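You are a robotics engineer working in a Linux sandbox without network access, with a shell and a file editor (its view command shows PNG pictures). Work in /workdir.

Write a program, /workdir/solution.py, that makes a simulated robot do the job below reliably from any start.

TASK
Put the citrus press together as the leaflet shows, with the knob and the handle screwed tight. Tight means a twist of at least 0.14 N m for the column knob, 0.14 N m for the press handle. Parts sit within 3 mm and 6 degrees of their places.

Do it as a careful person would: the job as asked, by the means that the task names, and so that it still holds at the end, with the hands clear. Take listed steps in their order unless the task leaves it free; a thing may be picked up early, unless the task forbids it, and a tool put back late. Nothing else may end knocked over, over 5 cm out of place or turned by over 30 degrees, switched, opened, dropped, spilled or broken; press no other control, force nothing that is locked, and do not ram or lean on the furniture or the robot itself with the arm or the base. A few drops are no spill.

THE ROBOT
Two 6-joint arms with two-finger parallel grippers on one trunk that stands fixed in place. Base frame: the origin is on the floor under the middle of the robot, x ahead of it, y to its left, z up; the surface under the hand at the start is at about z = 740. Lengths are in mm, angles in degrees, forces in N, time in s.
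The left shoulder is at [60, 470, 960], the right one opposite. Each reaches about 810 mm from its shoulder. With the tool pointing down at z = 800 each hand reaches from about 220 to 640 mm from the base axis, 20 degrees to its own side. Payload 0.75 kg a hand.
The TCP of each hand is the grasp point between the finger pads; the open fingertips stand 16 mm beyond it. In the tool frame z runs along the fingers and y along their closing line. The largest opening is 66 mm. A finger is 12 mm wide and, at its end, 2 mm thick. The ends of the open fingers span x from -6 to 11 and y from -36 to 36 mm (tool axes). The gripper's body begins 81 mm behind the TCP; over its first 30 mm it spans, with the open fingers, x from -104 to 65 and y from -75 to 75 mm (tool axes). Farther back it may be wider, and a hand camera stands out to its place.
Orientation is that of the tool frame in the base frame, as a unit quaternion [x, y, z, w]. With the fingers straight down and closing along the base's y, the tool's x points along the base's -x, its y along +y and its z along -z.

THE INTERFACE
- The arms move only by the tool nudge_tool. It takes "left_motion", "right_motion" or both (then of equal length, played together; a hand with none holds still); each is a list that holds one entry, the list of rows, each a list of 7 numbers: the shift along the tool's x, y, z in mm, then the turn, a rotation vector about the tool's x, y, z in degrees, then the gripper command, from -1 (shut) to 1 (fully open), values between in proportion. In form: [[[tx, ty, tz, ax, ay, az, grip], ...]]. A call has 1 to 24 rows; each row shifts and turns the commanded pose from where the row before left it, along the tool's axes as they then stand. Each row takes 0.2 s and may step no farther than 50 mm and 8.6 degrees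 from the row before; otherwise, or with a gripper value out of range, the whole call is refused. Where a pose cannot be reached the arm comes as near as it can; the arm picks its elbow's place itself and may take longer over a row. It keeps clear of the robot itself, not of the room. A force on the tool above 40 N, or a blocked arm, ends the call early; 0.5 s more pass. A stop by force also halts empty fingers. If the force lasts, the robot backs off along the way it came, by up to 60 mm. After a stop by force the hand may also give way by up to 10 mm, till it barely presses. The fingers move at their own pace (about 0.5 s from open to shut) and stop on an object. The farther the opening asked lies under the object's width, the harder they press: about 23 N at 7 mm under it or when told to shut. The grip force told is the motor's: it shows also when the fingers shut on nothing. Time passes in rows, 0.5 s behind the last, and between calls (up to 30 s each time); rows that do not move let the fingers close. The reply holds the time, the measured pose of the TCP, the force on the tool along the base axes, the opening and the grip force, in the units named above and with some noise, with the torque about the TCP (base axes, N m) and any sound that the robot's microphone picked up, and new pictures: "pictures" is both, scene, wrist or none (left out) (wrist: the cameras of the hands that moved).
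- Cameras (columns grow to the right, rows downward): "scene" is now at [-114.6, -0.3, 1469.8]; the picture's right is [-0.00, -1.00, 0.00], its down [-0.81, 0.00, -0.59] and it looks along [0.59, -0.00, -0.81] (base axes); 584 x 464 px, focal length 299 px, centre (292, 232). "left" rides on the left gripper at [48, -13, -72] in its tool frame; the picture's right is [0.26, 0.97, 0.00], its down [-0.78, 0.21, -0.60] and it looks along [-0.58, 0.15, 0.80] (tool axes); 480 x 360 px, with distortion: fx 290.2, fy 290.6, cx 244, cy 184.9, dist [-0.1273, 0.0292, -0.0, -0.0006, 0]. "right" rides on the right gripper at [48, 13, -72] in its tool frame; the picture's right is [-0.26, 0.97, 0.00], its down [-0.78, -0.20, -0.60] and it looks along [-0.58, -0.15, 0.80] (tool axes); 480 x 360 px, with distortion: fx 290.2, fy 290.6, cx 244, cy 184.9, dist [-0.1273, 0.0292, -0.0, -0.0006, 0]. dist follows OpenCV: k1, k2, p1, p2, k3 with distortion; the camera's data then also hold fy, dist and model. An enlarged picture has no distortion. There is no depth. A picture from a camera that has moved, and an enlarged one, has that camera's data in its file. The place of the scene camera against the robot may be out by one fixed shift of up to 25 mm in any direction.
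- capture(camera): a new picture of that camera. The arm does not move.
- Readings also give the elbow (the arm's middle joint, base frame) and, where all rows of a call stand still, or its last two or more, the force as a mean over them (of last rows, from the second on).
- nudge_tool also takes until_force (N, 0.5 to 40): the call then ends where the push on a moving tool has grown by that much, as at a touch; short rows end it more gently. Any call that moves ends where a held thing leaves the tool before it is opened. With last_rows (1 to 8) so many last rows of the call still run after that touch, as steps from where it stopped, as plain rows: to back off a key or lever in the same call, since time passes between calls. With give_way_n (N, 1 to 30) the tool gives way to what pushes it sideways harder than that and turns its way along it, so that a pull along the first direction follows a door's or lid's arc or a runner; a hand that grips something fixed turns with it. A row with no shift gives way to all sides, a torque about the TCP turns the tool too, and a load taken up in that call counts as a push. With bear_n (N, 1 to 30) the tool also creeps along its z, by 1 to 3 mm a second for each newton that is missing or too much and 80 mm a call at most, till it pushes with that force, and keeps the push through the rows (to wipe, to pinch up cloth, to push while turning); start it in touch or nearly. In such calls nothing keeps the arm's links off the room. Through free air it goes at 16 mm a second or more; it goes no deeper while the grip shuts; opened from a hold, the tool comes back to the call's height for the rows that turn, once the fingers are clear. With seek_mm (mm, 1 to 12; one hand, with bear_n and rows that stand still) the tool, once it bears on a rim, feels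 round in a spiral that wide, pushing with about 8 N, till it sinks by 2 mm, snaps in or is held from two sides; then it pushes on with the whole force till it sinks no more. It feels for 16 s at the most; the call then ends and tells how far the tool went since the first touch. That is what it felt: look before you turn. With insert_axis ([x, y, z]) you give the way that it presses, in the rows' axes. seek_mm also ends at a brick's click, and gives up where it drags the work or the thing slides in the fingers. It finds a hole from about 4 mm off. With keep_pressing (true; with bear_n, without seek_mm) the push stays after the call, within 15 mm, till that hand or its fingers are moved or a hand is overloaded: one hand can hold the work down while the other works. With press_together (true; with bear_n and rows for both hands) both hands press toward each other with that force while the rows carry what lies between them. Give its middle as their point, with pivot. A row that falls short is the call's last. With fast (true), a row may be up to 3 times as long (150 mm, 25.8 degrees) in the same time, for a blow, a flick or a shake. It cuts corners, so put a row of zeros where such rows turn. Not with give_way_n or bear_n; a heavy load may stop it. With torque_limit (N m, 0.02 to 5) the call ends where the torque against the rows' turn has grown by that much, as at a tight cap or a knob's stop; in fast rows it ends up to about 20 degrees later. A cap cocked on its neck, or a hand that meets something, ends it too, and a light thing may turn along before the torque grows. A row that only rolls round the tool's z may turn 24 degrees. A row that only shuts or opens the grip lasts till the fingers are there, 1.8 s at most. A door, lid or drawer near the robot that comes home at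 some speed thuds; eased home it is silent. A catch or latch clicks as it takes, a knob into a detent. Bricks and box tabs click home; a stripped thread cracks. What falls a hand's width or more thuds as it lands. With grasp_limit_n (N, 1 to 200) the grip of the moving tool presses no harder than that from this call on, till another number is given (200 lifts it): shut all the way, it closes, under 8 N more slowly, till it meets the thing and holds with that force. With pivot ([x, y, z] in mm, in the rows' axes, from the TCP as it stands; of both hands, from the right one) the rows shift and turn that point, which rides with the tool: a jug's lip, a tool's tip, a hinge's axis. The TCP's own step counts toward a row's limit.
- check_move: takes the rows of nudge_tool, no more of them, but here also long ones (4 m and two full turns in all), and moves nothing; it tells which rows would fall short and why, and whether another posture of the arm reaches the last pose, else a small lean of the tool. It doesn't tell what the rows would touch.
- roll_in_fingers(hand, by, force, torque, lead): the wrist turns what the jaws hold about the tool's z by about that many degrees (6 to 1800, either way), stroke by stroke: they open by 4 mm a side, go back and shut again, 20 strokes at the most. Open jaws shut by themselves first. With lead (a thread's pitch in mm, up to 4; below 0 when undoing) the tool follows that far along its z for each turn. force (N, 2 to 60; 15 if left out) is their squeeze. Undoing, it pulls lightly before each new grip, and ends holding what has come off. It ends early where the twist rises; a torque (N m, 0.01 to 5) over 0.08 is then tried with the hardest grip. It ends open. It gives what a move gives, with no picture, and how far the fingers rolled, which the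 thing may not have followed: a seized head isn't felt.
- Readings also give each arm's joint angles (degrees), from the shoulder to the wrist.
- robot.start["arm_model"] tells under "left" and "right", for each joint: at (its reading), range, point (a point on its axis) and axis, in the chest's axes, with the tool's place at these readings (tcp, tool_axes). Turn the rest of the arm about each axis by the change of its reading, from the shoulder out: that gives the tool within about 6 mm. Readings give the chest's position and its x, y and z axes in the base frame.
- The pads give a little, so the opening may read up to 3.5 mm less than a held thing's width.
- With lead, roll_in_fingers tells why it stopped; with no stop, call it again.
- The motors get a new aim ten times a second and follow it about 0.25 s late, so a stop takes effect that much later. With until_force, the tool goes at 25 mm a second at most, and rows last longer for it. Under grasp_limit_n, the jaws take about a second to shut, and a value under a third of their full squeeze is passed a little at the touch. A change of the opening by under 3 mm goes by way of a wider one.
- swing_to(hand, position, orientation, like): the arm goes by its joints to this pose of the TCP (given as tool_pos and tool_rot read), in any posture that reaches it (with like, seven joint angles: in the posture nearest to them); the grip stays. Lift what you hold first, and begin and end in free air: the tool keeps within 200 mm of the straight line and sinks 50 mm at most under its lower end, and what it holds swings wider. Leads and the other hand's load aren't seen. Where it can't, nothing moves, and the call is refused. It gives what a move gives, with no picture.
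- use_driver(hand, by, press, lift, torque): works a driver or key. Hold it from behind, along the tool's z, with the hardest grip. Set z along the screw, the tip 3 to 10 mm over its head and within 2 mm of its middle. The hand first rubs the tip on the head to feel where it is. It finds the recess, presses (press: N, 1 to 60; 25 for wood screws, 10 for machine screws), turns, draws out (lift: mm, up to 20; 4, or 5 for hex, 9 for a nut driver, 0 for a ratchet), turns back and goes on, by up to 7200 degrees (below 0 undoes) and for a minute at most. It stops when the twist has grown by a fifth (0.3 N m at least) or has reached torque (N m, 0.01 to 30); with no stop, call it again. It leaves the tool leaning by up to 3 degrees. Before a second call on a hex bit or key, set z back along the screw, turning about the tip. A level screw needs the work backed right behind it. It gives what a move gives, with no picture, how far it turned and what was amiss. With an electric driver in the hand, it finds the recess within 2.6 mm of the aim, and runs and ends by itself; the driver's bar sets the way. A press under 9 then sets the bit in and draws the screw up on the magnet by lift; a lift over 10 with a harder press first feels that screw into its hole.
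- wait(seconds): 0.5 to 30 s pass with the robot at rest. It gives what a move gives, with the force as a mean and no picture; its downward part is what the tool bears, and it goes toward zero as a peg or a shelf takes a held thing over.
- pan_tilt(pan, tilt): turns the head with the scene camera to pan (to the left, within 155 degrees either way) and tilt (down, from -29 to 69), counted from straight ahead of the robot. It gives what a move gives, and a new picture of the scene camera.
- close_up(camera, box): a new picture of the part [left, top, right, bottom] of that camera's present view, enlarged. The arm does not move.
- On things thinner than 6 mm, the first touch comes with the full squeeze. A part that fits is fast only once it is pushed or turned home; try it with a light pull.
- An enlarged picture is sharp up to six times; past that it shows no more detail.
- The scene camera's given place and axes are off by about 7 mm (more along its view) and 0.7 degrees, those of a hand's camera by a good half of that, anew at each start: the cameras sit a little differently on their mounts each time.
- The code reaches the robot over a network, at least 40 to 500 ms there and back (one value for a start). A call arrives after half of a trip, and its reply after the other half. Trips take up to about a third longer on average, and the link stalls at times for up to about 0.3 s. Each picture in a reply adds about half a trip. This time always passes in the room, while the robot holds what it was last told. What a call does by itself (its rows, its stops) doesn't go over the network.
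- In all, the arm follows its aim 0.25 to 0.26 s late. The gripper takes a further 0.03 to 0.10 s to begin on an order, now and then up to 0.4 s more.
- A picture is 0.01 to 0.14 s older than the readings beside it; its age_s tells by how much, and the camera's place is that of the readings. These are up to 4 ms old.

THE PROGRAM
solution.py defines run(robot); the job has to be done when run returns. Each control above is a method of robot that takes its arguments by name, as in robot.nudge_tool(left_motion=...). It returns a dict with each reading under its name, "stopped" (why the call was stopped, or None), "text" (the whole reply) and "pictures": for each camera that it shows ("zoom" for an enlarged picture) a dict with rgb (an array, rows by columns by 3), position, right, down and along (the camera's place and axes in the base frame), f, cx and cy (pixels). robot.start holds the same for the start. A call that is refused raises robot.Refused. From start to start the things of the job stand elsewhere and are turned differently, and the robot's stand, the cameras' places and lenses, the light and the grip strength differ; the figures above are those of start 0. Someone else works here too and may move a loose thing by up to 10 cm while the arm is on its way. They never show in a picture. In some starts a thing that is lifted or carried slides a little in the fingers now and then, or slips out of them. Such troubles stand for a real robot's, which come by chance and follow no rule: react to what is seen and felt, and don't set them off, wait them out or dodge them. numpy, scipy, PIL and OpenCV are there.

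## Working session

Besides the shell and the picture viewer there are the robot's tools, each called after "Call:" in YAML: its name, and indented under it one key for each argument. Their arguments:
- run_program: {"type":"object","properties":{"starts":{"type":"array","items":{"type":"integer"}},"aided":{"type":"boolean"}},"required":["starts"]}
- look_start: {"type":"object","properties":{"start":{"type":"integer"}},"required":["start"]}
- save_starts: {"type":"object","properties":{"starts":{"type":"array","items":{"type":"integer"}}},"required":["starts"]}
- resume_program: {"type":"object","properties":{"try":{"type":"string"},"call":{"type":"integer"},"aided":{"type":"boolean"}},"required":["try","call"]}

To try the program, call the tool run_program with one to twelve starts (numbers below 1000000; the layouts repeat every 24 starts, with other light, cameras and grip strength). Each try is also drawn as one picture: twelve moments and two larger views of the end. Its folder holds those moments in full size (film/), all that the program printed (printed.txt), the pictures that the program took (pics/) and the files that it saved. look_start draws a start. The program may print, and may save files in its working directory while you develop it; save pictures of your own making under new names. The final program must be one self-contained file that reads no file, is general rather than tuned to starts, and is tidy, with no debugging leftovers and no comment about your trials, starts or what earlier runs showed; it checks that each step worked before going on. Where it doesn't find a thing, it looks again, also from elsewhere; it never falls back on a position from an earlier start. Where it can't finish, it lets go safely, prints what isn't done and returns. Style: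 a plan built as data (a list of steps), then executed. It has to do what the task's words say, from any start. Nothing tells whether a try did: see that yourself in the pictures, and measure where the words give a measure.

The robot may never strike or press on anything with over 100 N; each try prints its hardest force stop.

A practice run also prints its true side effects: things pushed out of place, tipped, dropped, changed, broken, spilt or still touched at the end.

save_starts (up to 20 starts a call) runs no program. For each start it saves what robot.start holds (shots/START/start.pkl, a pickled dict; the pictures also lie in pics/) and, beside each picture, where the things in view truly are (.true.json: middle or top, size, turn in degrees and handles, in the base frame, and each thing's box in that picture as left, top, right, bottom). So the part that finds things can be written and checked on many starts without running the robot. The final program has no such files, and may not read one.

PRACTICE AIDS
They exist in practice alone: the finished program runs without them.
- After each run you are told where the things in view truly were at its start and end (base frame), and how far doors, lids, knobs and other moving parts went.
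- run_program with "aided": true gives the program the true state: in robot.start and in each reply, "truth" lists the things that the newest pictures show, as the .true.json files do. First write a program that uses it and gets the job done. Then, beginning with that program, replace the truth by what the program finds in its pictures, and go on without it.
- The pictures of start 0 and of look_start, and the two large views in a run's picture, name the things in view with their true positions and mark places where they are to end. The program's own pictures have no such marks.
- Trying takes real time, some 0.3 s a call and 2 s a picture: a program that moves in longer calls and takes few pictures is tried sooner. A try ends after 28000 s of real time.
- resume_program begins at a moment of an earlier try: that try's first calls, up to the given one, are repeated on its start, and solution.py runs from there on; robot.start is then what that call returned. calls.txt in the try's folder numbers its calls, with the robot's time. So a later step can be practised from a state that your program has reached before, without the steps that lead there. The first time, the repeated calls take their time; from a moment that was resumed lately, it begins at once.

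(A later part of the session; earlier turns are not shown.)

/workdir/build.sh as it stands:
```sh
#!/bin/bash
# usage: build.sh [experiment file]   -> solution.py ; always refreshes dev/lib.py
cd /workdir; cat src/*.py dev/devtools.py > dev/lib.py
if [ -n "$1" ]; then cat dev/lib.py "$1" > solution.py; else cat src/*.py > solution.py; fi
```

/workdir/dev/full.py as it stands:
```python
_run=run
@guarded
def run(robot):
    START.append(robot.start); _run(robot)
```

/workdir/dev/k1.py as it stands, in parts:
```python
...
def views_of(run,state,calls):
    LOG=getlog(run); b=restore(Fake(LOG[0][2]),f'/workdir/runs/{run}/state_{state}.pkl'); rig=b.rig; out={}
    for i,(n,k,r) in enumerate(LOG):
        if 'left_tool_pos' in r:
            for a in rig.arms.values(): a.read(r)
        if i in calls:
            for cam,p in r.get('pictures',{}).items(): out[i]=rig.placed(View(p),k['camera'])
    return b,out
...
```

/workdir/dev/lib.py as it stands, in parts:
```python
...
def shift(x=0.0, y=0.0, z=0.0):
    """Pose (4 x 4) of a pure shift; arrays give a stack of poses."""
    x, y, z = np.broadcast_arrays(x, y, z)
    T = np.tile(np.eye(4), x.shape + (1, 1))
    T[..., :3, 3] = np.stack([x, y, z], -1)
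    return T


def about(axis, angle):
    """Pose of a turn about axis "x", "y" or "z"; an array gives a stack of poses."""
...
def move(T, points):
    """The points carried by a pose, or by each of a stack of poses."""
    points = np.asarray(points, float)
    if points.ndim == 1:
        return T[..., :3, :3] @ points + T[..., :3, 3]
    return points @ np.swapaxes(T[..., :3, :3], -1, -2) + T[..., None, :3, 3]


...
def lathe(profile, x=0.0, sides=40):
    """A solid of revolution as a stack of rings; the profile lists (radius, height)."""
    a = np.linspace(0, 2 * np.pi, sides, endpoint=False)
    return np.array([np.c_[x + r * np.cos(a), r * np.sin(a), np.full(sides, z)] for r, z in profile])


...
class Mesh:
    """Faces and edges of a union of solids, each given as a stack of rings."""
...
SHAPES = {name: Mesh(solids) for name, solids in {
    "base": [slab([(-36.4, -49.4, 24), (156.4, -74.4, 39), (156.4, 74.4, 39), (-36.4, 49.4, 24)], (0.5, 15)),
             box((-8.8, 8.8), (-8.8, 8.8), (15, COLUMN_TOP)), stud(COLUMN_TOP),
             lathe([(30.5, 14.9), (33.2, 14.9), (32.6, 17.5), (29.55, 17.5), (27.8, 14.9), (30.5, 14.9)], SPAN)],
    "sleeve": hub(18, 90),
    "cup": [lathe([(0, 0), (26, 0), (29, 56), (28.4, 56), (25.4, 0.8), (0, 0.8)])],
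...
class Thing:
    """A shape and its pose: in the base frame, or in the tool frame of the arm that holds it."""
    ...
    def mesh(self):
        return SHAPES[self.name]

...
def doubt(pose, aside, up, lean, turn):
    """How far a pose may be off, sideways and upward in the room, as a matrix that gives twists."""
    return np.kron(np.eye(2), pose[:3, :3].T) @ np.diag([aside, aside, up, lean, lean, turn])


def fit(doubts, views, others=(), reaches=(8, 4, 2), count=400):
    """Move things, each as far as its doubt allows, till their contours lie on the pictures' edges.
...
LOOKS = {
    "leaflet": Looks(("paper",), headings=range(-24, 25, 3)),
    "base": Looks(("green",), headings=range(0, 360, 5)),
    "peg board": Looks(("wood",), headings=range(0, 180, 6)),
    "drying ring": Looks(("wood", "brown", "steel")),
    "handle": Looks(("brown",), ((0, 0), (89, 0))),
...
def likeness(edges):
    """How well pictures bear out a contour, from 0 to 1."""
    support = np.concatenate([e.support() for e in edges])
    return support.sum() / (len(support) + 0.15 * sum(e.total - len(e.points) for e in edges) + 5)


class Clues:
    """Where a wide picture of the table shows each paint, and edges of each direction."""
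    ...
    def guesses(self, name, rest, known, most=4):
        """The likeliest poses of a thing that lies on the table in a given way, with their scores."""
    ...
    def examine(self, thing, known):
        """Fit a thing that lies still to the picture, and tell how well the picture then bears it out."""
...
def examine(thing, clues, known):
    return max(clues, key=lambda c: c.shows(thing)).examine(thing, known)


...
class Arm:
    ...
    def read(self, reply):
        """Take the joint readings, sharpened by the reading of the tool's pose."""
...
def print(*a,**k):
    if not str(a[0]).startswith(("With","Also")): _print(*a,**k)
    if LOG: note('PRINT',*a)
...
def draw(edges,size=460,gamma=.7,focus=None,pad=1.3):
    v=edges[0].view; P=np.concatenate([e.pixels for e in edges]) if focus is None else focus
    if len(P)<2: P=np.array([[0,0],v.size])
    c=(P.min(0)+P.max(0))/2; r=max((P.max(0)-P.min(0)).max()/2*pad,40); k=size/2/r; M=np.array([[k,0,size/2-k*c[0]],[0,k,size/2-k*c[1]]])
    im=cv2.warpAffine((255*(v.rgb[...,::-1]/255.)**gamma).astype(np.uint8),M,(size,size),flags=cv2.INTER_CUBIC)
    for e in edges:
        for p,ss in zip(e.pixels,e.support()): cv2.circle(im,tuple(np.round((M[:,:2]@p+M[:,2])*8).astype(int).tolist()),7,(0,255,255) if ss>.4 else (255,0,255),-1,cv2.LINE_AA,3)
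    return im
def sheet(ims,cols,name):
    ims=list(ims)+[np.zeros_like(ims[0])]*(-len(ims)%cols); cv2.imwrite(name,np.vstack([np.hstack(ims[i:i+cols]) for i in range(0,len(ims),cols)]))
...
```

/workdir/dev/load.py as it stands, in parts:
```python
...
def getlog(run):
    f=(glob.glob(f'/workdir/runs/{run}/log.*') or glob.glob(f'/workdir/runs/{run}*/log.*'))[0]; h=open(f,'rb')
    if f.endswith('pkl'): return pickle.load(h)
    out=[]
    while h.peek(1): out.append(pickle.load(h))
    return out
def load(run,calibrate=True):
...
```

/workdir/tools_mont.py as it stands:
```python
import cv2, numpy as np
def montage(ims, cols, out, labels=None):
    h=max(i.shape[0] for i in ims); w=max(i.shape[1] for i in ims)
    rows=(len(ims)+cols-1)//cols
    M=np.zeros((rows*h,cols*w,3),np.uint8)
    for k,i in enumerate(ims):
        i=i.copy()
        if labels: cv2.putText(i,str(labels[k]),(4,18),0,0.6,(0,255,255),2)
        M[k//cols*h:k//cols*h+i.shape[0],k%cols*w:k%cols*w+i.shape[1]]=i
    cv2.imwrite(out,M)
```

View /workdir/tmp/b.png

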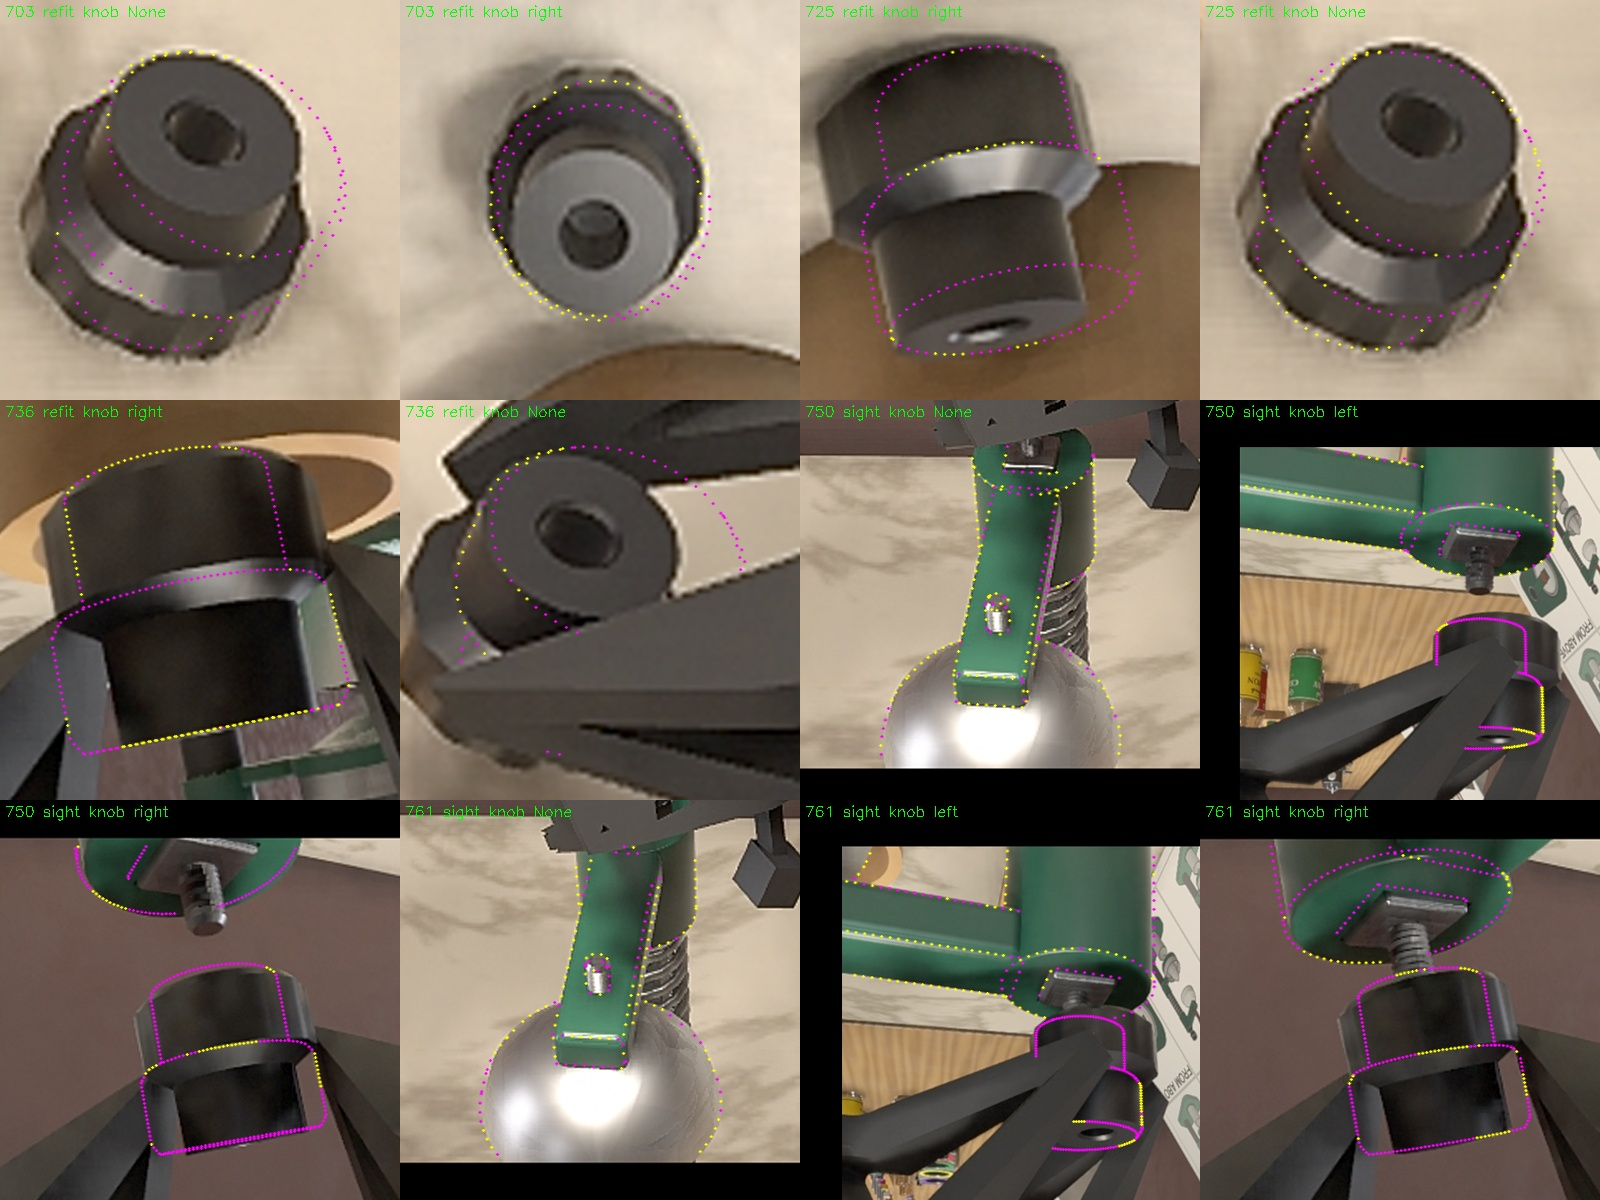

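View /workdir/tmp/a.png

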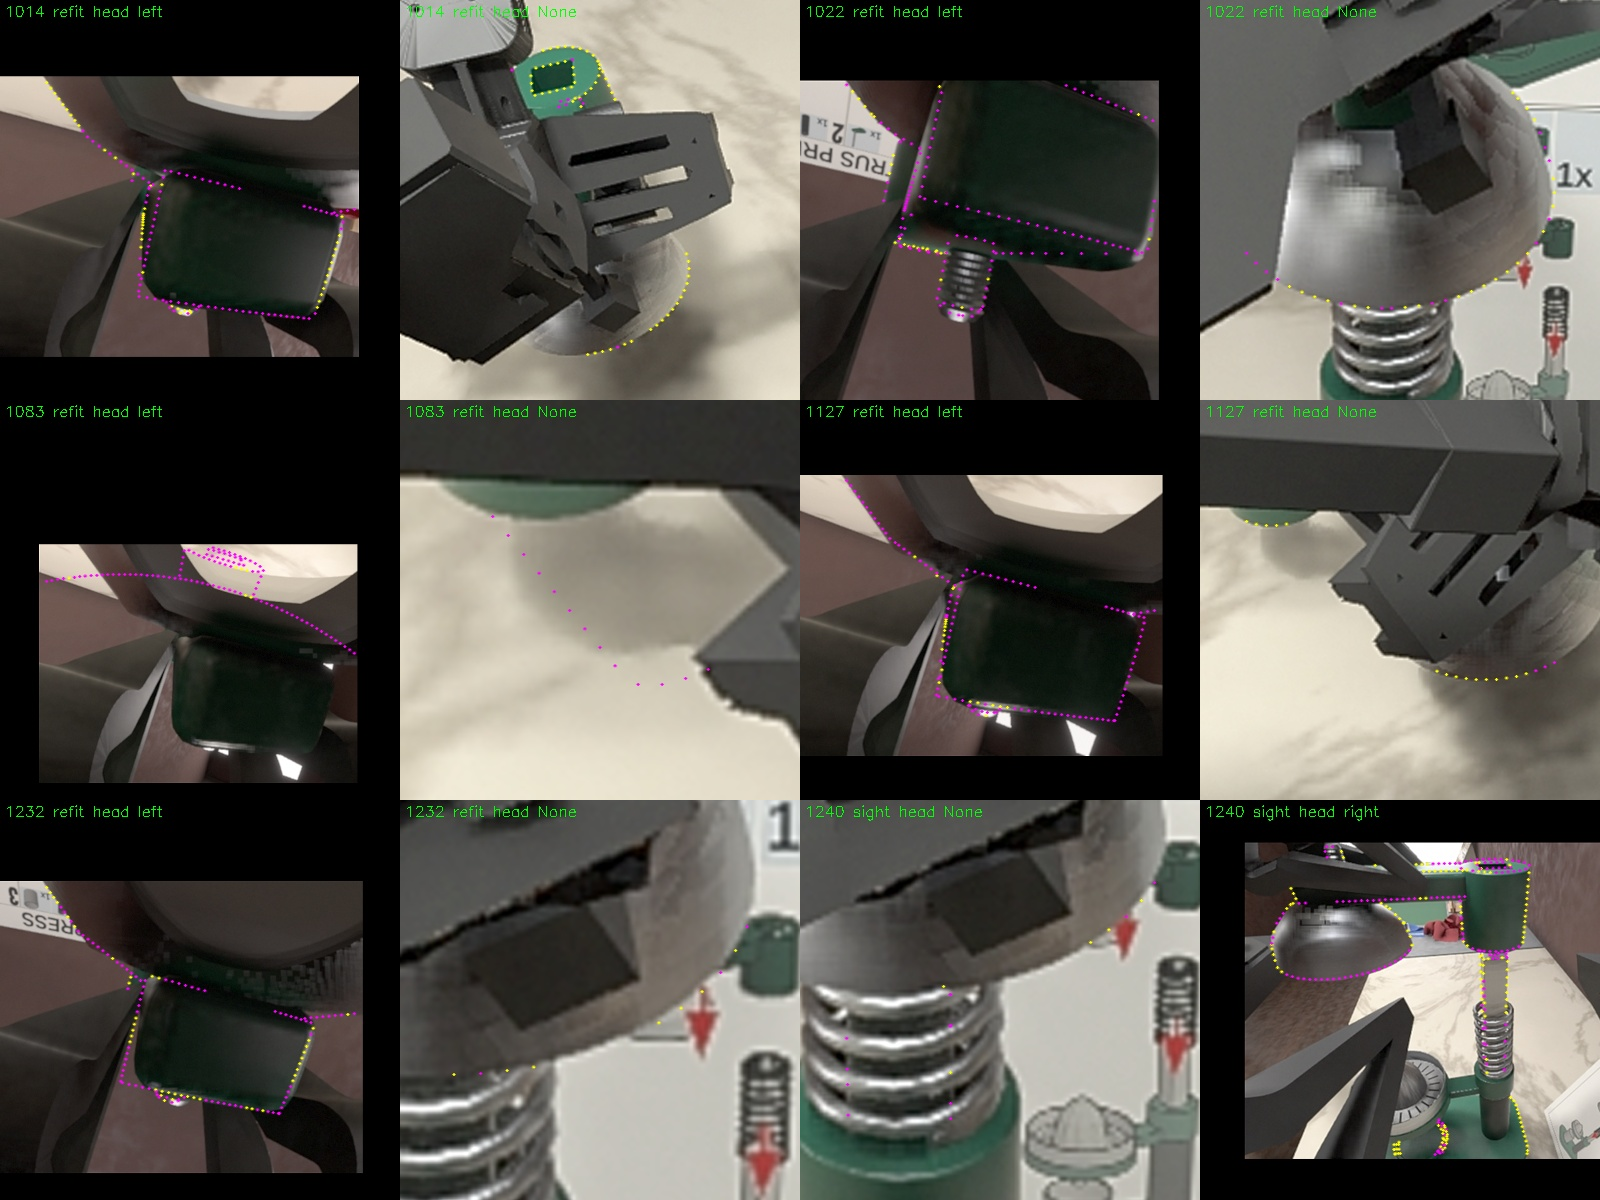

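```bash
cd /workdir; cat dev/replay.py; echo ------; cat dev/r1.py | head -40; echo ------; cat dev/k1.py | head -40; echo -----; cat dev/ed.py; cat src/30_shape.py
```

```text
"""replay a run with its own solution.py up to a call and pickle the bench state: replay.py RUN CALL"""
import sys,pickle,importlib.util,os
run,N=sys.argv[1],int(sys.argv[2]); d=f'/workdir/runs/{run}'
spec=importlib.util.spec_from_file_location('sol',d+'/solution.py'); S=importlib.util.module_from_spec(spec); sys.modules['sol']=S; spec.loader.exec_module(S)
from load import getlog
L=getlog(run)
class Stop(BaseException): pass
class R:
    class Refused(Exception): pass
    start=L[0][2]; i=0
    def __getattr__(s,name):
        def f(**k):
            if s.i>=N: raise Stop
            s.i+=1; assert L[s.i][0]==name,(s.i,name,L[s.i][0]); return L[s.i][2]
        return f
os.system('rm -rf /workdir/tmp/rep'); os.makedirs('/workdir/tmp/rep'); os.chdir('/workdir/tmp/rep')
B=[]; init=S.Fitter.__init__
def keep(s,rig): init(s,rig); B.append(s)
S.Fitter.__init__=keep
rec=S.Rec(R()); S.START.append(rec.start)
try: S._run(rec)
except Stop: pass
os.chdir(d); S.note_state(B[0],f'c{N}'); print('saved',f'c{N}')
------
from load import *
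def bench(run,state):
    LOG=getlog(run); b=restore(Fake(LOG[0][2]),f'/workdir/runs/{run}/state_{state}.pkl')
    for n,k,r in LOG[:CALLS[0]+1]:
        if 'left_tool_pos' in r:
            for a in b.arms.values(): a.read(r)
    return b
if __name__=='__main__':
    b=bench('025_start14','c103'); b.park=lambda *a:None
    h,_=b.plan(PLAN[0]); print(h.postures); sp=b.space(h.side); q=h.postures[0]; a=b.arms[h.side]
    print(a.joints,sp.room(q,56,None,40),sp.room(a.joints,56,None,40)); print(a.chain.tool(q)); print({k:b.middle(t) for k,t in b.things.items()})
    for p in joint_way(a.joints,q)[::3]: print(p,np.array(sp.room(p,56,None,40)))
------
from load import *
import lib
def views_of(run,state,calls):
    LOG=getlog(run); b=restore(Fake(LOG[0][2]),f'/workdir/runs/{run}/state_{state}.pkl'); rig=b.rig; out={}
    for i,(n,k,r) in enumerate(LOG):
        if 'left_tool_pos' in r:
            for a in rig.arms.values(): a.read(r)
        if i in calls:
            for cam,p in r.get('pictures',{}).items(): out[i]=rig.placed(View(p),k['camera'])
    return b,out
if __name__=='__main__':
    data=[]
    for run in ('025_start1','025_start3','025_start0'):
        n=[int(l.split()[0]) for l in open(f'/workdir/runs/{run}/notes.txt') if 'sight knob' in l and l.split('like')[1].split()[0].count('/')==2][3:5]
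        for c in n:
            b,v=views_of(run,'head_on',range(c-2,c+1)); data.append((b,list(v.values())))
    print(len(data))
    def make(p):
        rs,zs,rk,z0,z1,rt,h,rb=p
        return Mesh([lathe([(0,0),(rs,0),(rs,zs),(rb,zs),(rk,z0),(rk,z1),(rt,h),(0,h)])])
    for b,v in data:
        head=b.things['head']; k=Thing('knob',head.pose@shift(-.5,0,54)); b.things['knob']=k
        fit({k:doubt(k.pose,3,3,2,1),head:doubt(head.pose,2,1,.5,.5)},v,b.things.values(),(12,6,3,2))
    def score(p,show=False):
        SHAPES['knob']=make(p); s=[]; ims=[]
        for b,v in data:
            k=Thing('knob',b.things['knob'].pose); head=Thing('head',b.things['head'].pose)
            e=fit({k:doubt(k.pose,3,3,2,1),head:doubt(head.pose,2,1,.5,.5)},v,[],(4,2),250); s.append(likeness(e[k]))
            if show: ims+=[draw([x],400) for x in e[k]]; print(to_twist(inverse(head.pose)@k.pose),likeness(e[k]),likeness(e[head]))
        if show: sheet(ims[:12],4,'/workdir/tmp/a.png')
        return np.mean(s)
    for prof in ([(11.8,0),(11.8,14),(15,14),(16,15.4),(16,26.6),(14.8,28.4),(0,28.4)],[(11.8,0),(11.8,14.6),(16,14.6),(16,28),(0,28)],
        [(11.8,0),(11.8,14.3),(15.4,14.3),(16,15.4),(16,26.4),(14.8,28.2),(0,28.2)],[(11.8,0),(11.8,14.3),(15.4,14.3),(16,15.4),(16,26.8),(15.2,28.2),(0,28.2)],[(11.4,0),(11.8,1),(11.8,14.1),(15.2,14.1),(16,15.4),(16,26.6),(15,28.3),(0,28.3)]):
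        make=lambda p: Mesh([lathe([(0,0),*p])]); print(score(prof))
    score(prof,True)
-----
import glob
def sub(f,a,b):
    f=glob.glob(f'/workdir/src/{f}*')[0]; s=open(f).read(); assert s.count(a)==1,(f,a,s.count(a)); open(f,'w').write(s.replace(a,b))
def between(f,a,z,b):
    f=glob.glob(f'/workdir/src/{f}*')[0]; s=open(f).read(); assert s.count(a)==1,(f,a,s.count(a)); i=s.index(a); j=s.index(z,i+1) if z else len(s); open(f,'w').write(s[:i]+b+s[j:])
# ---------------------------------------------------------------- shapes

def lathe(profile, x=0.0, sides=40):
    """A solid of revolution as a stack of rings; the profile lists (radius, height)."""
    a = np.linspace(0, 2 * np.pi, sides, endpoint=False)
    return np.array([np.c_[x + r * np.cos(a), r * np.sin(a), np.full(sides, z)] for r, z in profile])


def tube(inner, outer, z, x=0.0):
    seam = ((inner + outer) / 2, z[0])
    return lathe([seam, (outer, z[0]), (outer, z[1]), (inner, z[1]), (inner, z[0]), seam], x)


def loft(*sections):
    """A solid through rectangles (x0, x1, y0, y1, z), listed with rising z."""
    rings = [[(x0, y0, z), (x1, y0, z), (x1, y1, z), (x0, y1, z)] for x0, x1, y0, y1, z in sections]
    return capped(np.array(rings, float))


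def box(x, y, z):
    return loft((*x, *y, z[0]), (*x, *y, z[1]))


def capped(rings):
    ends = np.broadcast_to(rings[[0, -1]].mean(1, keepdims=True), (2,) + rings.shape[1:])
    return np.concatenate([ends[:1], rings, ends[1:]])


def slab(corners, z):
    """A plate whose corners (x, y, radius) are rounded."""
    corners = np.array(corners, float)
    side = np.diff(corners[:, :2], axis=0, append=corners[:1, :2])
    out = np.arctan2(-side[:, 0], side[:, 1])
    outline = []
    for (x, y, radius), a, b in zip(corners, np.roll(out, 1), out):
        half = (b - a) % (2 * np.pi) / 2
        centre = np.array([x, y]) - radius / np.cos(half) * np.array([np.cos(a + half), np.sin(a + half)])
        outline += [centre + radius * np.array([np.cos(t), np.sin(t)]) for t in np.linspace(a, a + 2 * half, 7)]
    return capped(np.array([[(x, y, height) for x, y in outline] for height in z]))


def coil(radius, wire, course):
    """A wound wire; course lists (turns, height) along it."""
    turns = np.arange(0, course[-1][0] + 1e-6, 1 / 16)
    a, b = 2 * np.pi * turns[:, None], np.linspace(0, 2 * np.pi, 12, endpoint=False)
    r = radius + wire * np.cos(b)
    z = np.interp(turns, *np.transpose(course))[:, None] - wire * np.sin(b)
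    return capped(np.stack([r * np.cos(a), r * np.sin(a), z], -1))


class Mesh:
    """Faces and edges of a union of solids, each given as a stack of rings."""

    def __init__(self, solids, spacing=4.0):
        self.spacing = spacing
        faces, ends, normals, source = [], [], [], []
        for index, rings in enumerate(solids):
            a, d = rings[:-1], rings[1:]
            b, c = np.roll(a, -1, 1), np.roll(d, -1, 1)
            normal = unit(np.cross(c - a, d - b))
            faces += [np.stack(corners, -2).reshape(-1, 3, 3) for corners in ((a, b, c), (a, c, d))]
            for pair, beside in (((a[1:], b[1:]), (normal[:-1], normal[1:])),
                                 ((a, d), (normal, np.roll(normal, 1, 1)))):
                ends.append(np.stack(pair, -2).reshape(-1, 2, 3))
                normals.append(np.stack(beside, -2).reshape(-1, 2, 3))
                source += [index] * len(ends[-1])
        faces = np.concatenate(faces)
        normal = np.cross(faces[:, 1] - faces[:, 0], faces[:, 2] - faces[:, 0])
        real = np.linalg.norm(normal, axis=1) > 1e-6
        self.faces, self.face_normals = faces[real], normal[real]
        ends, normals = np.concatenate(ends), np.concatenate(normals)
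        real = normals.any(-1).all(-1)
        self.ends, self.normals, self.source = ends[real], normals[real], np.array(source)[real]
        self.sharp = (self.normals[:, 0] * self.normals[:, 1]).sum(1) < np.cos(np.radians(38))
        corners = self.faces.reshape(-1, 3)
        self.middle = (corners.min(0) + corners.max(0)) / 2
        self.radius = np.linalg.norm(corners - self.middle, axis=1).max()
        self.hull = corners[ConvexHull(corners).vertices]

    @cached_property
    def skin(self):
        """Points spread over the surface and along its edges."""
        rng = np.random.default_rng(0)
        area = np.linalg.norm(self.face_normals, axis=1) / 2
        count = int(6 * area.sum() / self.spacing ** 2)
        spread = np.einsum("nk,nkj->nj", rng.dirichlet([0.7] * 3, count),
                           rng.choice(self.faces, count, p=area / area.sum()))
        points = np.concatenate([self.faces.reshape(-1, 3), spread])
        return points[np.unique(np.round(points / self.spacing), axis=0, return_index=True)[1]]

    def resting(self, tilt=0, way=0):
        """The pose in which it lies on the level z = 0, tipped toward one side, with its middle over the origin."""
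        pose = about("y", tilt) @ about("z", -way) @ shift(*-self.middle)
        return shift(z=-move(pose, self.hull)[:, 2].min()) @ pose

    def hides(self, eye, points, slack=1.0):
        """Which points lie behind the mesh, seen from the eye (all in the mesh's axes)."""
        rays = points - eye
        length = np.linalg.norm(rays, axis=1)
        hidden = np.zeros(len(points), bool)
        near = np.linalg.norm(np.cross(rays, self.middle - eye), axis=1) < self.radius * length
        front = ((eye - self.faces[:, 0]) * self.face_normals).sum(1) > 1e-3
        if near.any() and front.any():
            basis = np.linalg.inv(np.swapaxes(self.faces[front] - eye, 1, 2)).astype(np.float32)
            a, b, c = (basis[:, k] @ rays[near].T.astype(np.float32) for k in range(3))
            behind = a + b + c > 1 + slack / length[near]
            hidden[near] = (behind & (np.minimum(np.minimum(a, b), c) > 0)).any(0)
        return hidden

    def contour(self, view, seen, count):
        """Points on the outline and the sharp edges, with their directions; seen is the pose in the camera's axes."""
        eye = inverse(seen)[:3, 3]
        facing = np.einsum("nkj,nj->nk", self.normals, eye - self.ends[:, 0]) > 0
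        outline = facing[:, 0] != facing[:, 1]
        index = np.flatnonzero(outline | (self.sharp & facing.all(1)))
        ends = move(seen, self.ends[index])
        pixels = view.pixels(ends)
        length = np.linalg.norm(pixels[:, 1] - pixels[:, 0], axis=1) * (ends[..., 2] > 10).all(1)
        length *= (pixels.max(1) > 0).all(1) & (pixels.min(1) < view.size).all(1)
        run = np.concatenate([[0], np.cumsum(length)])
        marks = np.arange(1, run[-1], max(2.5, run[-1] / count))
        k = np.searchsorted(run, marks) - 1
        index, part = index[k], ((marks - run[k]) / length[k])[:, None]
        along = self.ends[index, 1] - self.ends[index, 0]
        points = self.ends[index, 0] + part * along
        shown = ~self.hides(eye, points + 0.05 * self.normals[index].sum(1))
        return points[shown], unit(along[shown]), self.source[index[shown]], outline[index[shown]]

    def silhouette(self, view, pose):
        local = move(inverse(view.pose) @ pose, self.faces)
        front = ((move(inverse(pose), view.eye) - self.faces[:, 0]) * self.face_normals).sum(1) > 0
        mask = np.zeros(view.size[::-1], np.uint8)
        for face in np.round(view.pixels(local[front & (local[..., 2] > 10).all(1)]) * 8).astype(np.int32):
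            cv2.fillConvexPoly(mask, face, 1, shift=3)
        return mask > 0
```

```bash
cd /workdir; ./build.sh dev/full.py; cat > dev/k2.py <<'E'
from k1 import *
LOG=getlog('033_start68')
print([(i,LOG[i][0],LOG[i][1].get('camera')) for i in range(690,726) if LOG[i][0] in('capture','close_up')])
b,V=views_of('033_start68','head_on',range(690,726)); print({i:v.side for i,v in V.items()})
tr=[x for n,k,r in LOG[690:726] for x in r.get('truth',[]) if x['name']=='column knob'][-1]; print(tr)
b.things.pop('knob',None)
ks=sorted(V); views=[V[i] for i in ks if i<=703][-2:]
c=Clues(views[-1],b.table); others=list(b.things.values())
for rest in LOOKS['knob'].rests:
    for s,p in c.guesses('knob',rest,others):
        t=Thing('knob',p); print(rest,round(s,2),move(p,t.mesh.middle),round(c.examine(t,others),2))
up=shift(*tr['centre'])@shift(*-SHAPES['knob'].middle); down=shift(*tr['centre'])@about('y',180)@shift(*-SHAPES['knob'].middle)
base=[(11.8,0),(11.8,14),(15,14),(16,15.4),(16,26.6),(14.8,28.4),(0,28.4)]
hole=[(0,9),(3.9,9),(3.9,0)]
ims=[]
for name,prof in dict(old=[(0,0),*base],hole=[*hole,*base],
     cham=[*hole,(11.8,0),(11.8,14),(13.5,14),(16,16.2),(16,26.6),(14.8,28.4),(0,28.4)]).items():
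    SHAPES['knob']=Mesh([lathe(prof)])
    for vs in (views,[V[i] for i in ks[-2:]]):
      for pose in (up,down):
        t=Thing('knob',pose); e=fit({t:doubt(pose,4,1,.5,6)},vs,others,(12,6,3,2))[t]; print(name,pose[2,2],round(likeness(e),2),[round(likeness([x]),2) for x in e])
        if pose is down: ims+=[draw([x],400) for x in e]
sheet(ims,4,'/workdir/tmp/a.png')
E
cd dev; python3 k2.py
```

```text
[(695, 'close_up', 'scene'), (696, 'close_up', 'scene'), (697, 'close_up', 'scene'), (698, 'close_up', 'scene'), (703, 'close_up', 'right'), (707, 'close_up', 'scene'), (713, 'capture', 'left'), (724, 'capture', 'right'), (725, 'close_up', 'scene')]
{695: None, 696: None, 697: None, 698: None, 703: 'right', 707: None, 713: 'left', 724: 'right', 725: None}
{'name': 'column knob', 'centre': [326.0, -297.0, 754.0], 'size': [34.0, 34.0, 29.0], 'yaw': -57.0, 'tilt': 180, 'foot_top_z': [740.0, 769.0]}
(0, 0) 1.13 [ 318.05 -300.17  754.2 ] 0.61
(0, 0) 0.63 [ 330.55 -303.29  754.2 ] 0.17
(0, 0) 0.47 [ 255.59 -228.33  754.2 ] 0.09
(73, 0) 1.0 [ 321.18 -300.17  755.44] 0.3
(73, 0) 1.0 [ 324.3  -290.8   755.44] 0.47
(73, 0) 0.97 [ 324.3  -293.92  755.44] 0.41
(73, 0) 0.97 [ 321.18 -293.92  755.44] 0.43
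(180, 0) 1.24 [ 321.18 -293.92  754.2 ] 0.54
(180, 0) 1.23 [ 321.18 -293.92  754.2 ] 0.54
(180, 0) 1.23 [ 321.18 -293.92  754.2 ] 0.55
(180, 0) 1.23 [ 321.18 -293.92  754.2 ] 0.54
old 1.0 0.5 [np.float64(0.41), np.float64(0.6)]
old -1.0 0.51 [np.float64(0.48), np.float64(0.53)]
old 1.0 0.32 [np.float64(0.22), np.float64(0.43)]
old -1.0 0.49 [np.float64(0.47), np.float64(0.49)]
hole 1.0 0.51 [np.float64(0.41), np.float64(0.6)]
hole -1.0 0.5 [np.float64(0.49), np.float64(0.5)]
hole 1.0 0.33 [np.float64(0.26), np.float64(0.41)]
hole -1.0 0.48 [np.float64(0.47), np.float64(0.49)]
cham 1.0 0.51 [np.float64(0.44), np.float64(0.59)]
cham -1.0 0.51 [np.float64(0.48), np.float64(0.53)]
cham 1.0 0.36 [np.float64(0.3), np.float64(0.43)]
cham -1.0 0.51 [np.float64(0.52), np.float64(0.5)]
```

View /workdir/tmp/a.png

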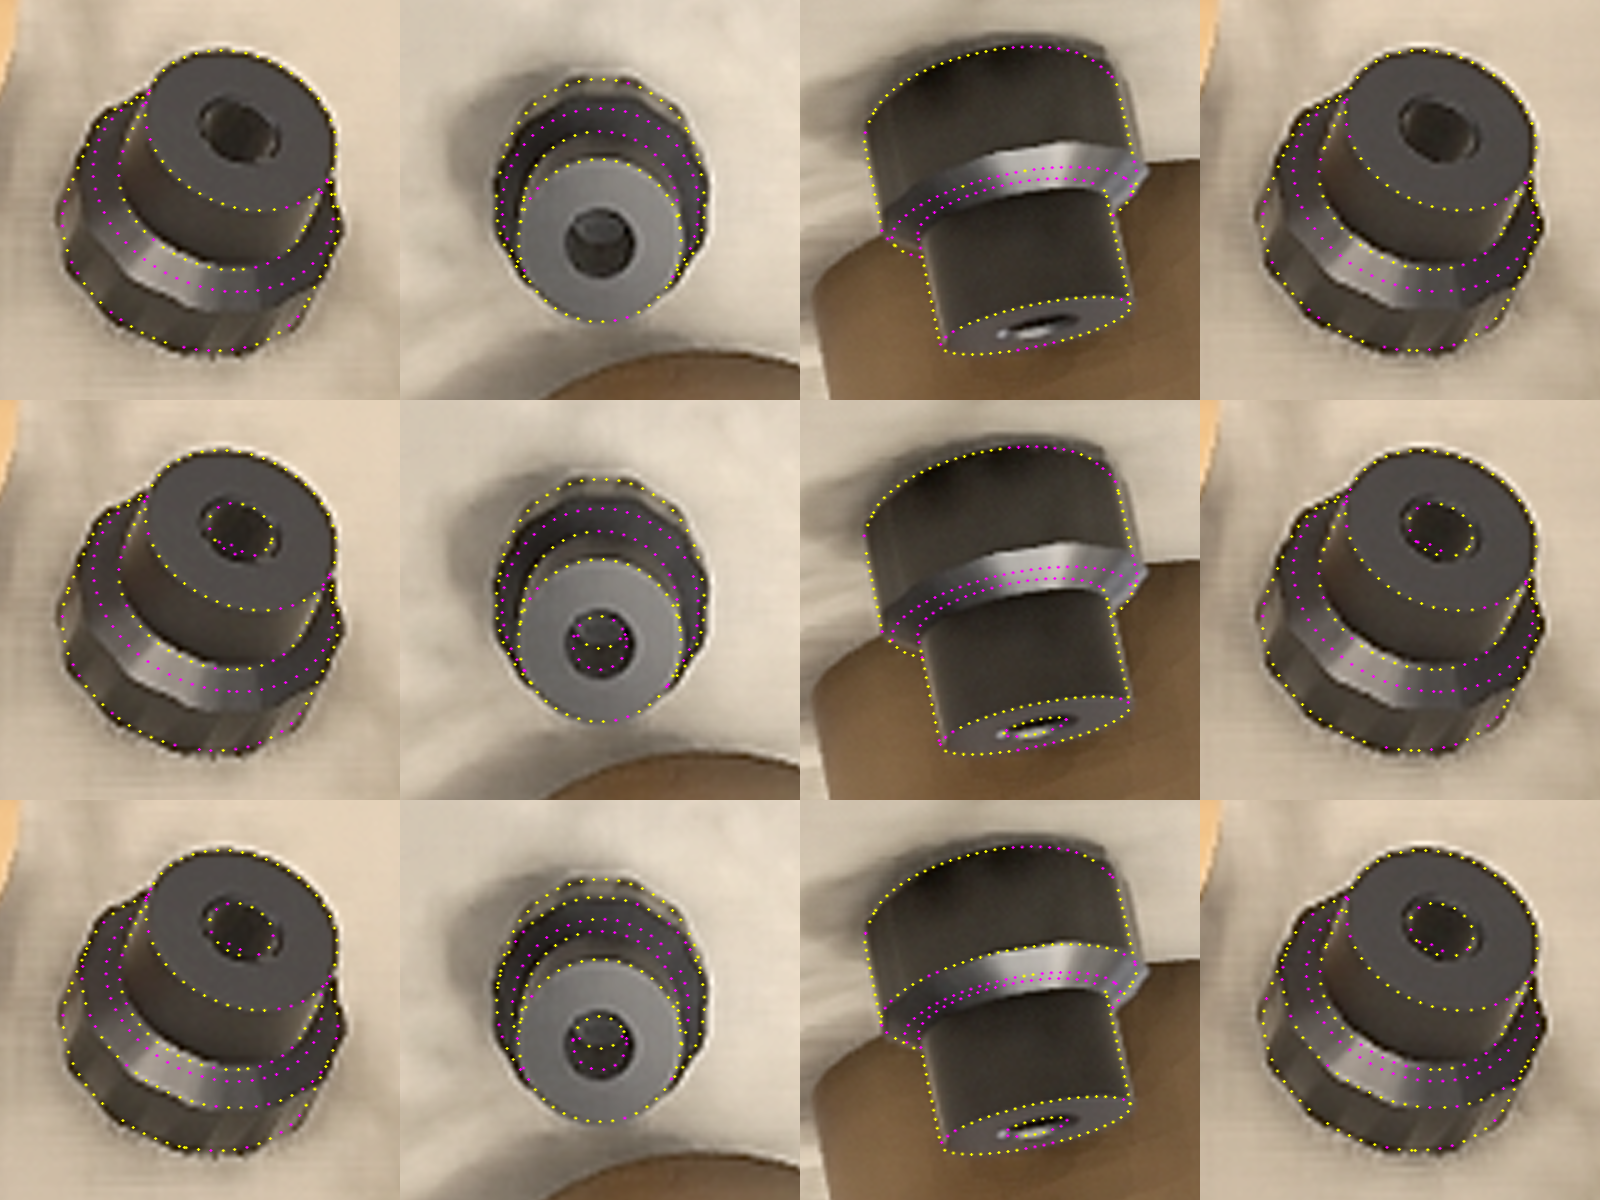

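```bash
cd /workdir; cat > dev/k3.py <<'E'
from k1 import *
def truth_at(LOG,i): return [x for n,k,r in LOG[:i+1] for x in r.get('truth',[]) if x['name']=='column knob'][-1]
data=[]
def add(run,state,calls):
    b,V=views_of(run,state,calls); LOG=getlog(run); tr=truth_at(LOG,max(calls)); b.things.pop('knob',None)
    data.append((run,[V[i] for i in calls],list(b.things.values()),tr))
add('033_start68','head_on',[698,703]); add('033_start68','head_on',[724,725])
for s in (60,63,70,50,52,54,58,61,67):
    run=f'033_start{s}'; L=open(f'/workdir/runs/{run}/notes.txt').read().split('\n'); LOG=getlog(run)
    i=next(k for k,l in enumerate(L) if 'PLAN knob' in l)
    for l in (next(l for l in L[i::-1] if 'refit knob' in l),next(l for l in L[i:] if 'refit knob' in l)):
        c=int(l.split()[0]); pics=[j for j in range(c-12,c+1) if LOG[j][0] in('capture','close_up')][-2:]; add(run,'head_on',pics)
pickle.dump([(r,v,[(t.name,t.pose) for t in o],tr) for r,v,o,tr in data],open('/workdir/tmp/knobs.pkl','wb')); print([(d[0][4:],d[3]['tilt']) for d in data])
E
cat > dev/k4.py <<'E'
from load import *
data=[d for d in pickle.load(open('/workdir/tmp/knobs.pkl','rb')) if d[3]['tilt'] in(0,180)]
def score(prof,show=False):
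    SHAPES['knob']=Mesh([lathe(prof)]); R=[]; ims=[]
    for run,vs,o,tr in data:
        others=[Thing(*x) for x in o if x[0] in('peg board','handle','drying ring')]; r=[]
        for flip in (0,180):
            pose=shift(*tr['centre'])@about('y',tr['tilt']+flip)@shift(*-SHAPES['knob'].middle)
            t=Thing('knob',pose); e=fit({t:doubt(pose,4,1,.5,6)},vs,others,(12,6,3,2))[t]; r.append(likeness(e))
            if not flip: ims+=[draw([x],400) for x in e]
        R.append(r)
    R=np.array(R); print(prof,'\n   true',(100*R[:,0]).round().astype(int),f'{R[:,0].mean():.3f}','margin',(100*(R[:,0]-R[:,1])).round().astype(int),f'{(R[:,0]-R[:,1]).mean():.3f}',flush=True)
    if show: sheet(ims[:12],4,'/workdir/tmp/a.png')
def P(rh=4.6,rs=11.9,zs=13.5,rk=16.3,z0=16.4,z1=26.6,rt=14.8,h=28.4): return [(0,10),(rh,10),(rh,0),(rs,0),(rs,zs),(rk,z0),(rk,z1),(rt,h),(0,h)]
if __name__=='__main__':
    score([(0,0),(11.8,0),(11.8,14),(15,14),(16,15.4),(16,26.6),(14.8,28.4),(0,28.4)])
    score(P(),True)
    for k in (dict(zs=13),dict(zs=14),dict(z0=15.8),dict(z0=17),dict(rk=16),dict(rk=16.6),dict(z1=26),dict(z1=27.2),dict(rt=14.2),dict(rt=15.4),dict(h=28.9),dict(h=28),dict(rs=11.6),dict(rs=12.2),dict(rh=4.3)): print(k,end=' '); score(P(**k))
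E
cd dev; time python3 k3.py; time python3 k4.py | sed 's/\[(0, .*//'
```

```text
[('start68', 180), ('start68', 180), ('start60', 0), ('start60', 0), ('start63', 0), ('start63', 0), ('start70', 0), ('start70', 0), ('start50', 0), ('start50', 0), ('start52', 0), ('start52', 0), ('start54', 0), ('start54', 0), ('start58', 0), ('start58', 0), ('start61', 70), ('start61', 70), ('start67', 0), ('start67', 0)]

   true [51 49 65 65 64 63 66 57 66 52 59 51 62 57 62 49 57 61] 0.586 margin [ 1 17 34 38 38 38 34 30 38 30 29 30 43 28 30 24 30 36] 0.304

   true [71 60 62 56 61 54 62 48 63 46 58 51 56 50 60 43 54 53] 0.559 margin [18 23 29 31 33 29 32 22 32 29 32 30 33 19 29 20 26 29] 0.275
{'zs': 13} 
   true [72 62 61 56 61 55 64 49 62 44 58 49 57 50 59 44 54 53] 0.561 margin [18 25 28 31 34 29 34 24 34 29 32 28 34 22 29 18 25 29] 0.279
{'zs': 14} 
   true [69 58 61 58 61 55 62 49 62 47 58 52 57 49 60 43 54 54] 0.561 margin [16 22 28 33 38 30 32 22 33 29 32 31 34 20 29 19 26 30] 0.279
{'z0': 15.8} 
   true [70 63 65 62 63 61 64 52 65 52 60 56 60 55 61 47 57 57] 0.594 margin [17 26 32 36 40 36 34 26 35 34 34 35 37 25 32 25 29 32] 0.315
{'z0': 17} 
   true [70 57 60 54 59 52 59 44 61 43 55 47 54 47 58 41 52 51] 0.535 margin [16 21 26 28 34 27 30 19 31 25 30 27 31 17 27 16 26 29] 0.256
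{'rk': 16} 
   true [63 62 59 56 59 55 62 49 62 47 54 49 56 48 58 42 54 54] 0.550 margin [13 25 29 33 36 30 33 26 33 30 29 30 34 22 29 19 32 33] 0.286
{'rk': 16.6} 
   true [73 61 68 61 67 60 64 50 68 46 66 58 62 54 65 48 61 59] 0.607 margin [24 25 36 37 44 35 33 25 44 30 39 37 41 31 35 22 39 38] 0.340
{'z1': 26} 
   true [69 61 67 60 65 58 67 51 67 50 61 54 62 53 64 45 58 57] 0.594 margin [19 23 35 37 37 34 40 27 38 34 36 34 39 26 34 22 37 37] 0.326
{'z1': 27.2} 
   true [71 62 64 56 62 54 61 46 63 45 60 51 58 48 60 44 55 52] 0.562 margin [20 25 31 31 34 28 31 20 35 28 34 30 35 24 31 17 33 30] 0.288
{'rt': 14.2} 
   true [71 59 57 54 54 51 56 49 55 45 51 47 49 48 57 41 48 50] 0.523 margin [21 22 25 29 26 26 27 23 25 28 25 26 27 23 27 18 26 29] 0.252
{'rt': 15.4} 
   true [71 65 70 61 71 59 70 49 72 47 67 56 66 52 68 47 62 59] 0.617 margin [18 28 38 37 43 35 41 26 43 30 41 36 44 27 39 24 39 38] 0.350
{'h': 28.9} 
   true [71 65 70 65 68 62 69 55 70 51 65 58 65 58 67 50 61 62] 0.629 margin [19 27 38 42 40 38 39 33 40 35 39 38 44 31 36 25 35 41] 0.356
{'h': 28} 
   true [70 59 61 54 60 51 60 45 62 43 56 47 54 46 60 42 52 50] 0.541 margin [18 24 29 28 36 25 32 19 34 26 30 27 33 23 29 15 31 29] 0.272
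{'rs': 11.6} 
   true [68 59 61 56 60 56 62 51 62 47 54 50 57 51 59 43 53 53] 0.557 margin [15 24 29 32 36 30 32 26 33 32 30 30 37 22 31 17 26 33] 0.287
{'rs': 12.2} 
   true [68 59 62 55 62 53 62 43 62 41 59 50 56 47 60 41 54 51] 0.547 margin [15 22 28 28 38 28 31 17 32 25 37 28 32 16 30 18 25 27] 0.264
{'rh': 4.3} 
   true [71 60 62 56 60 54 62 47 63 45 57 51 56 50 61 43 54 53] 0.558 margin [17 23 28 30 36 29 30 22 34 28 33 30 33 20 30 19 25 31] 0.275
real	0m38.244s
user	0m34.400s
sys	0m3.804s

real	1m8.324s
user	1m8.108s
sys	0m2.156s
```

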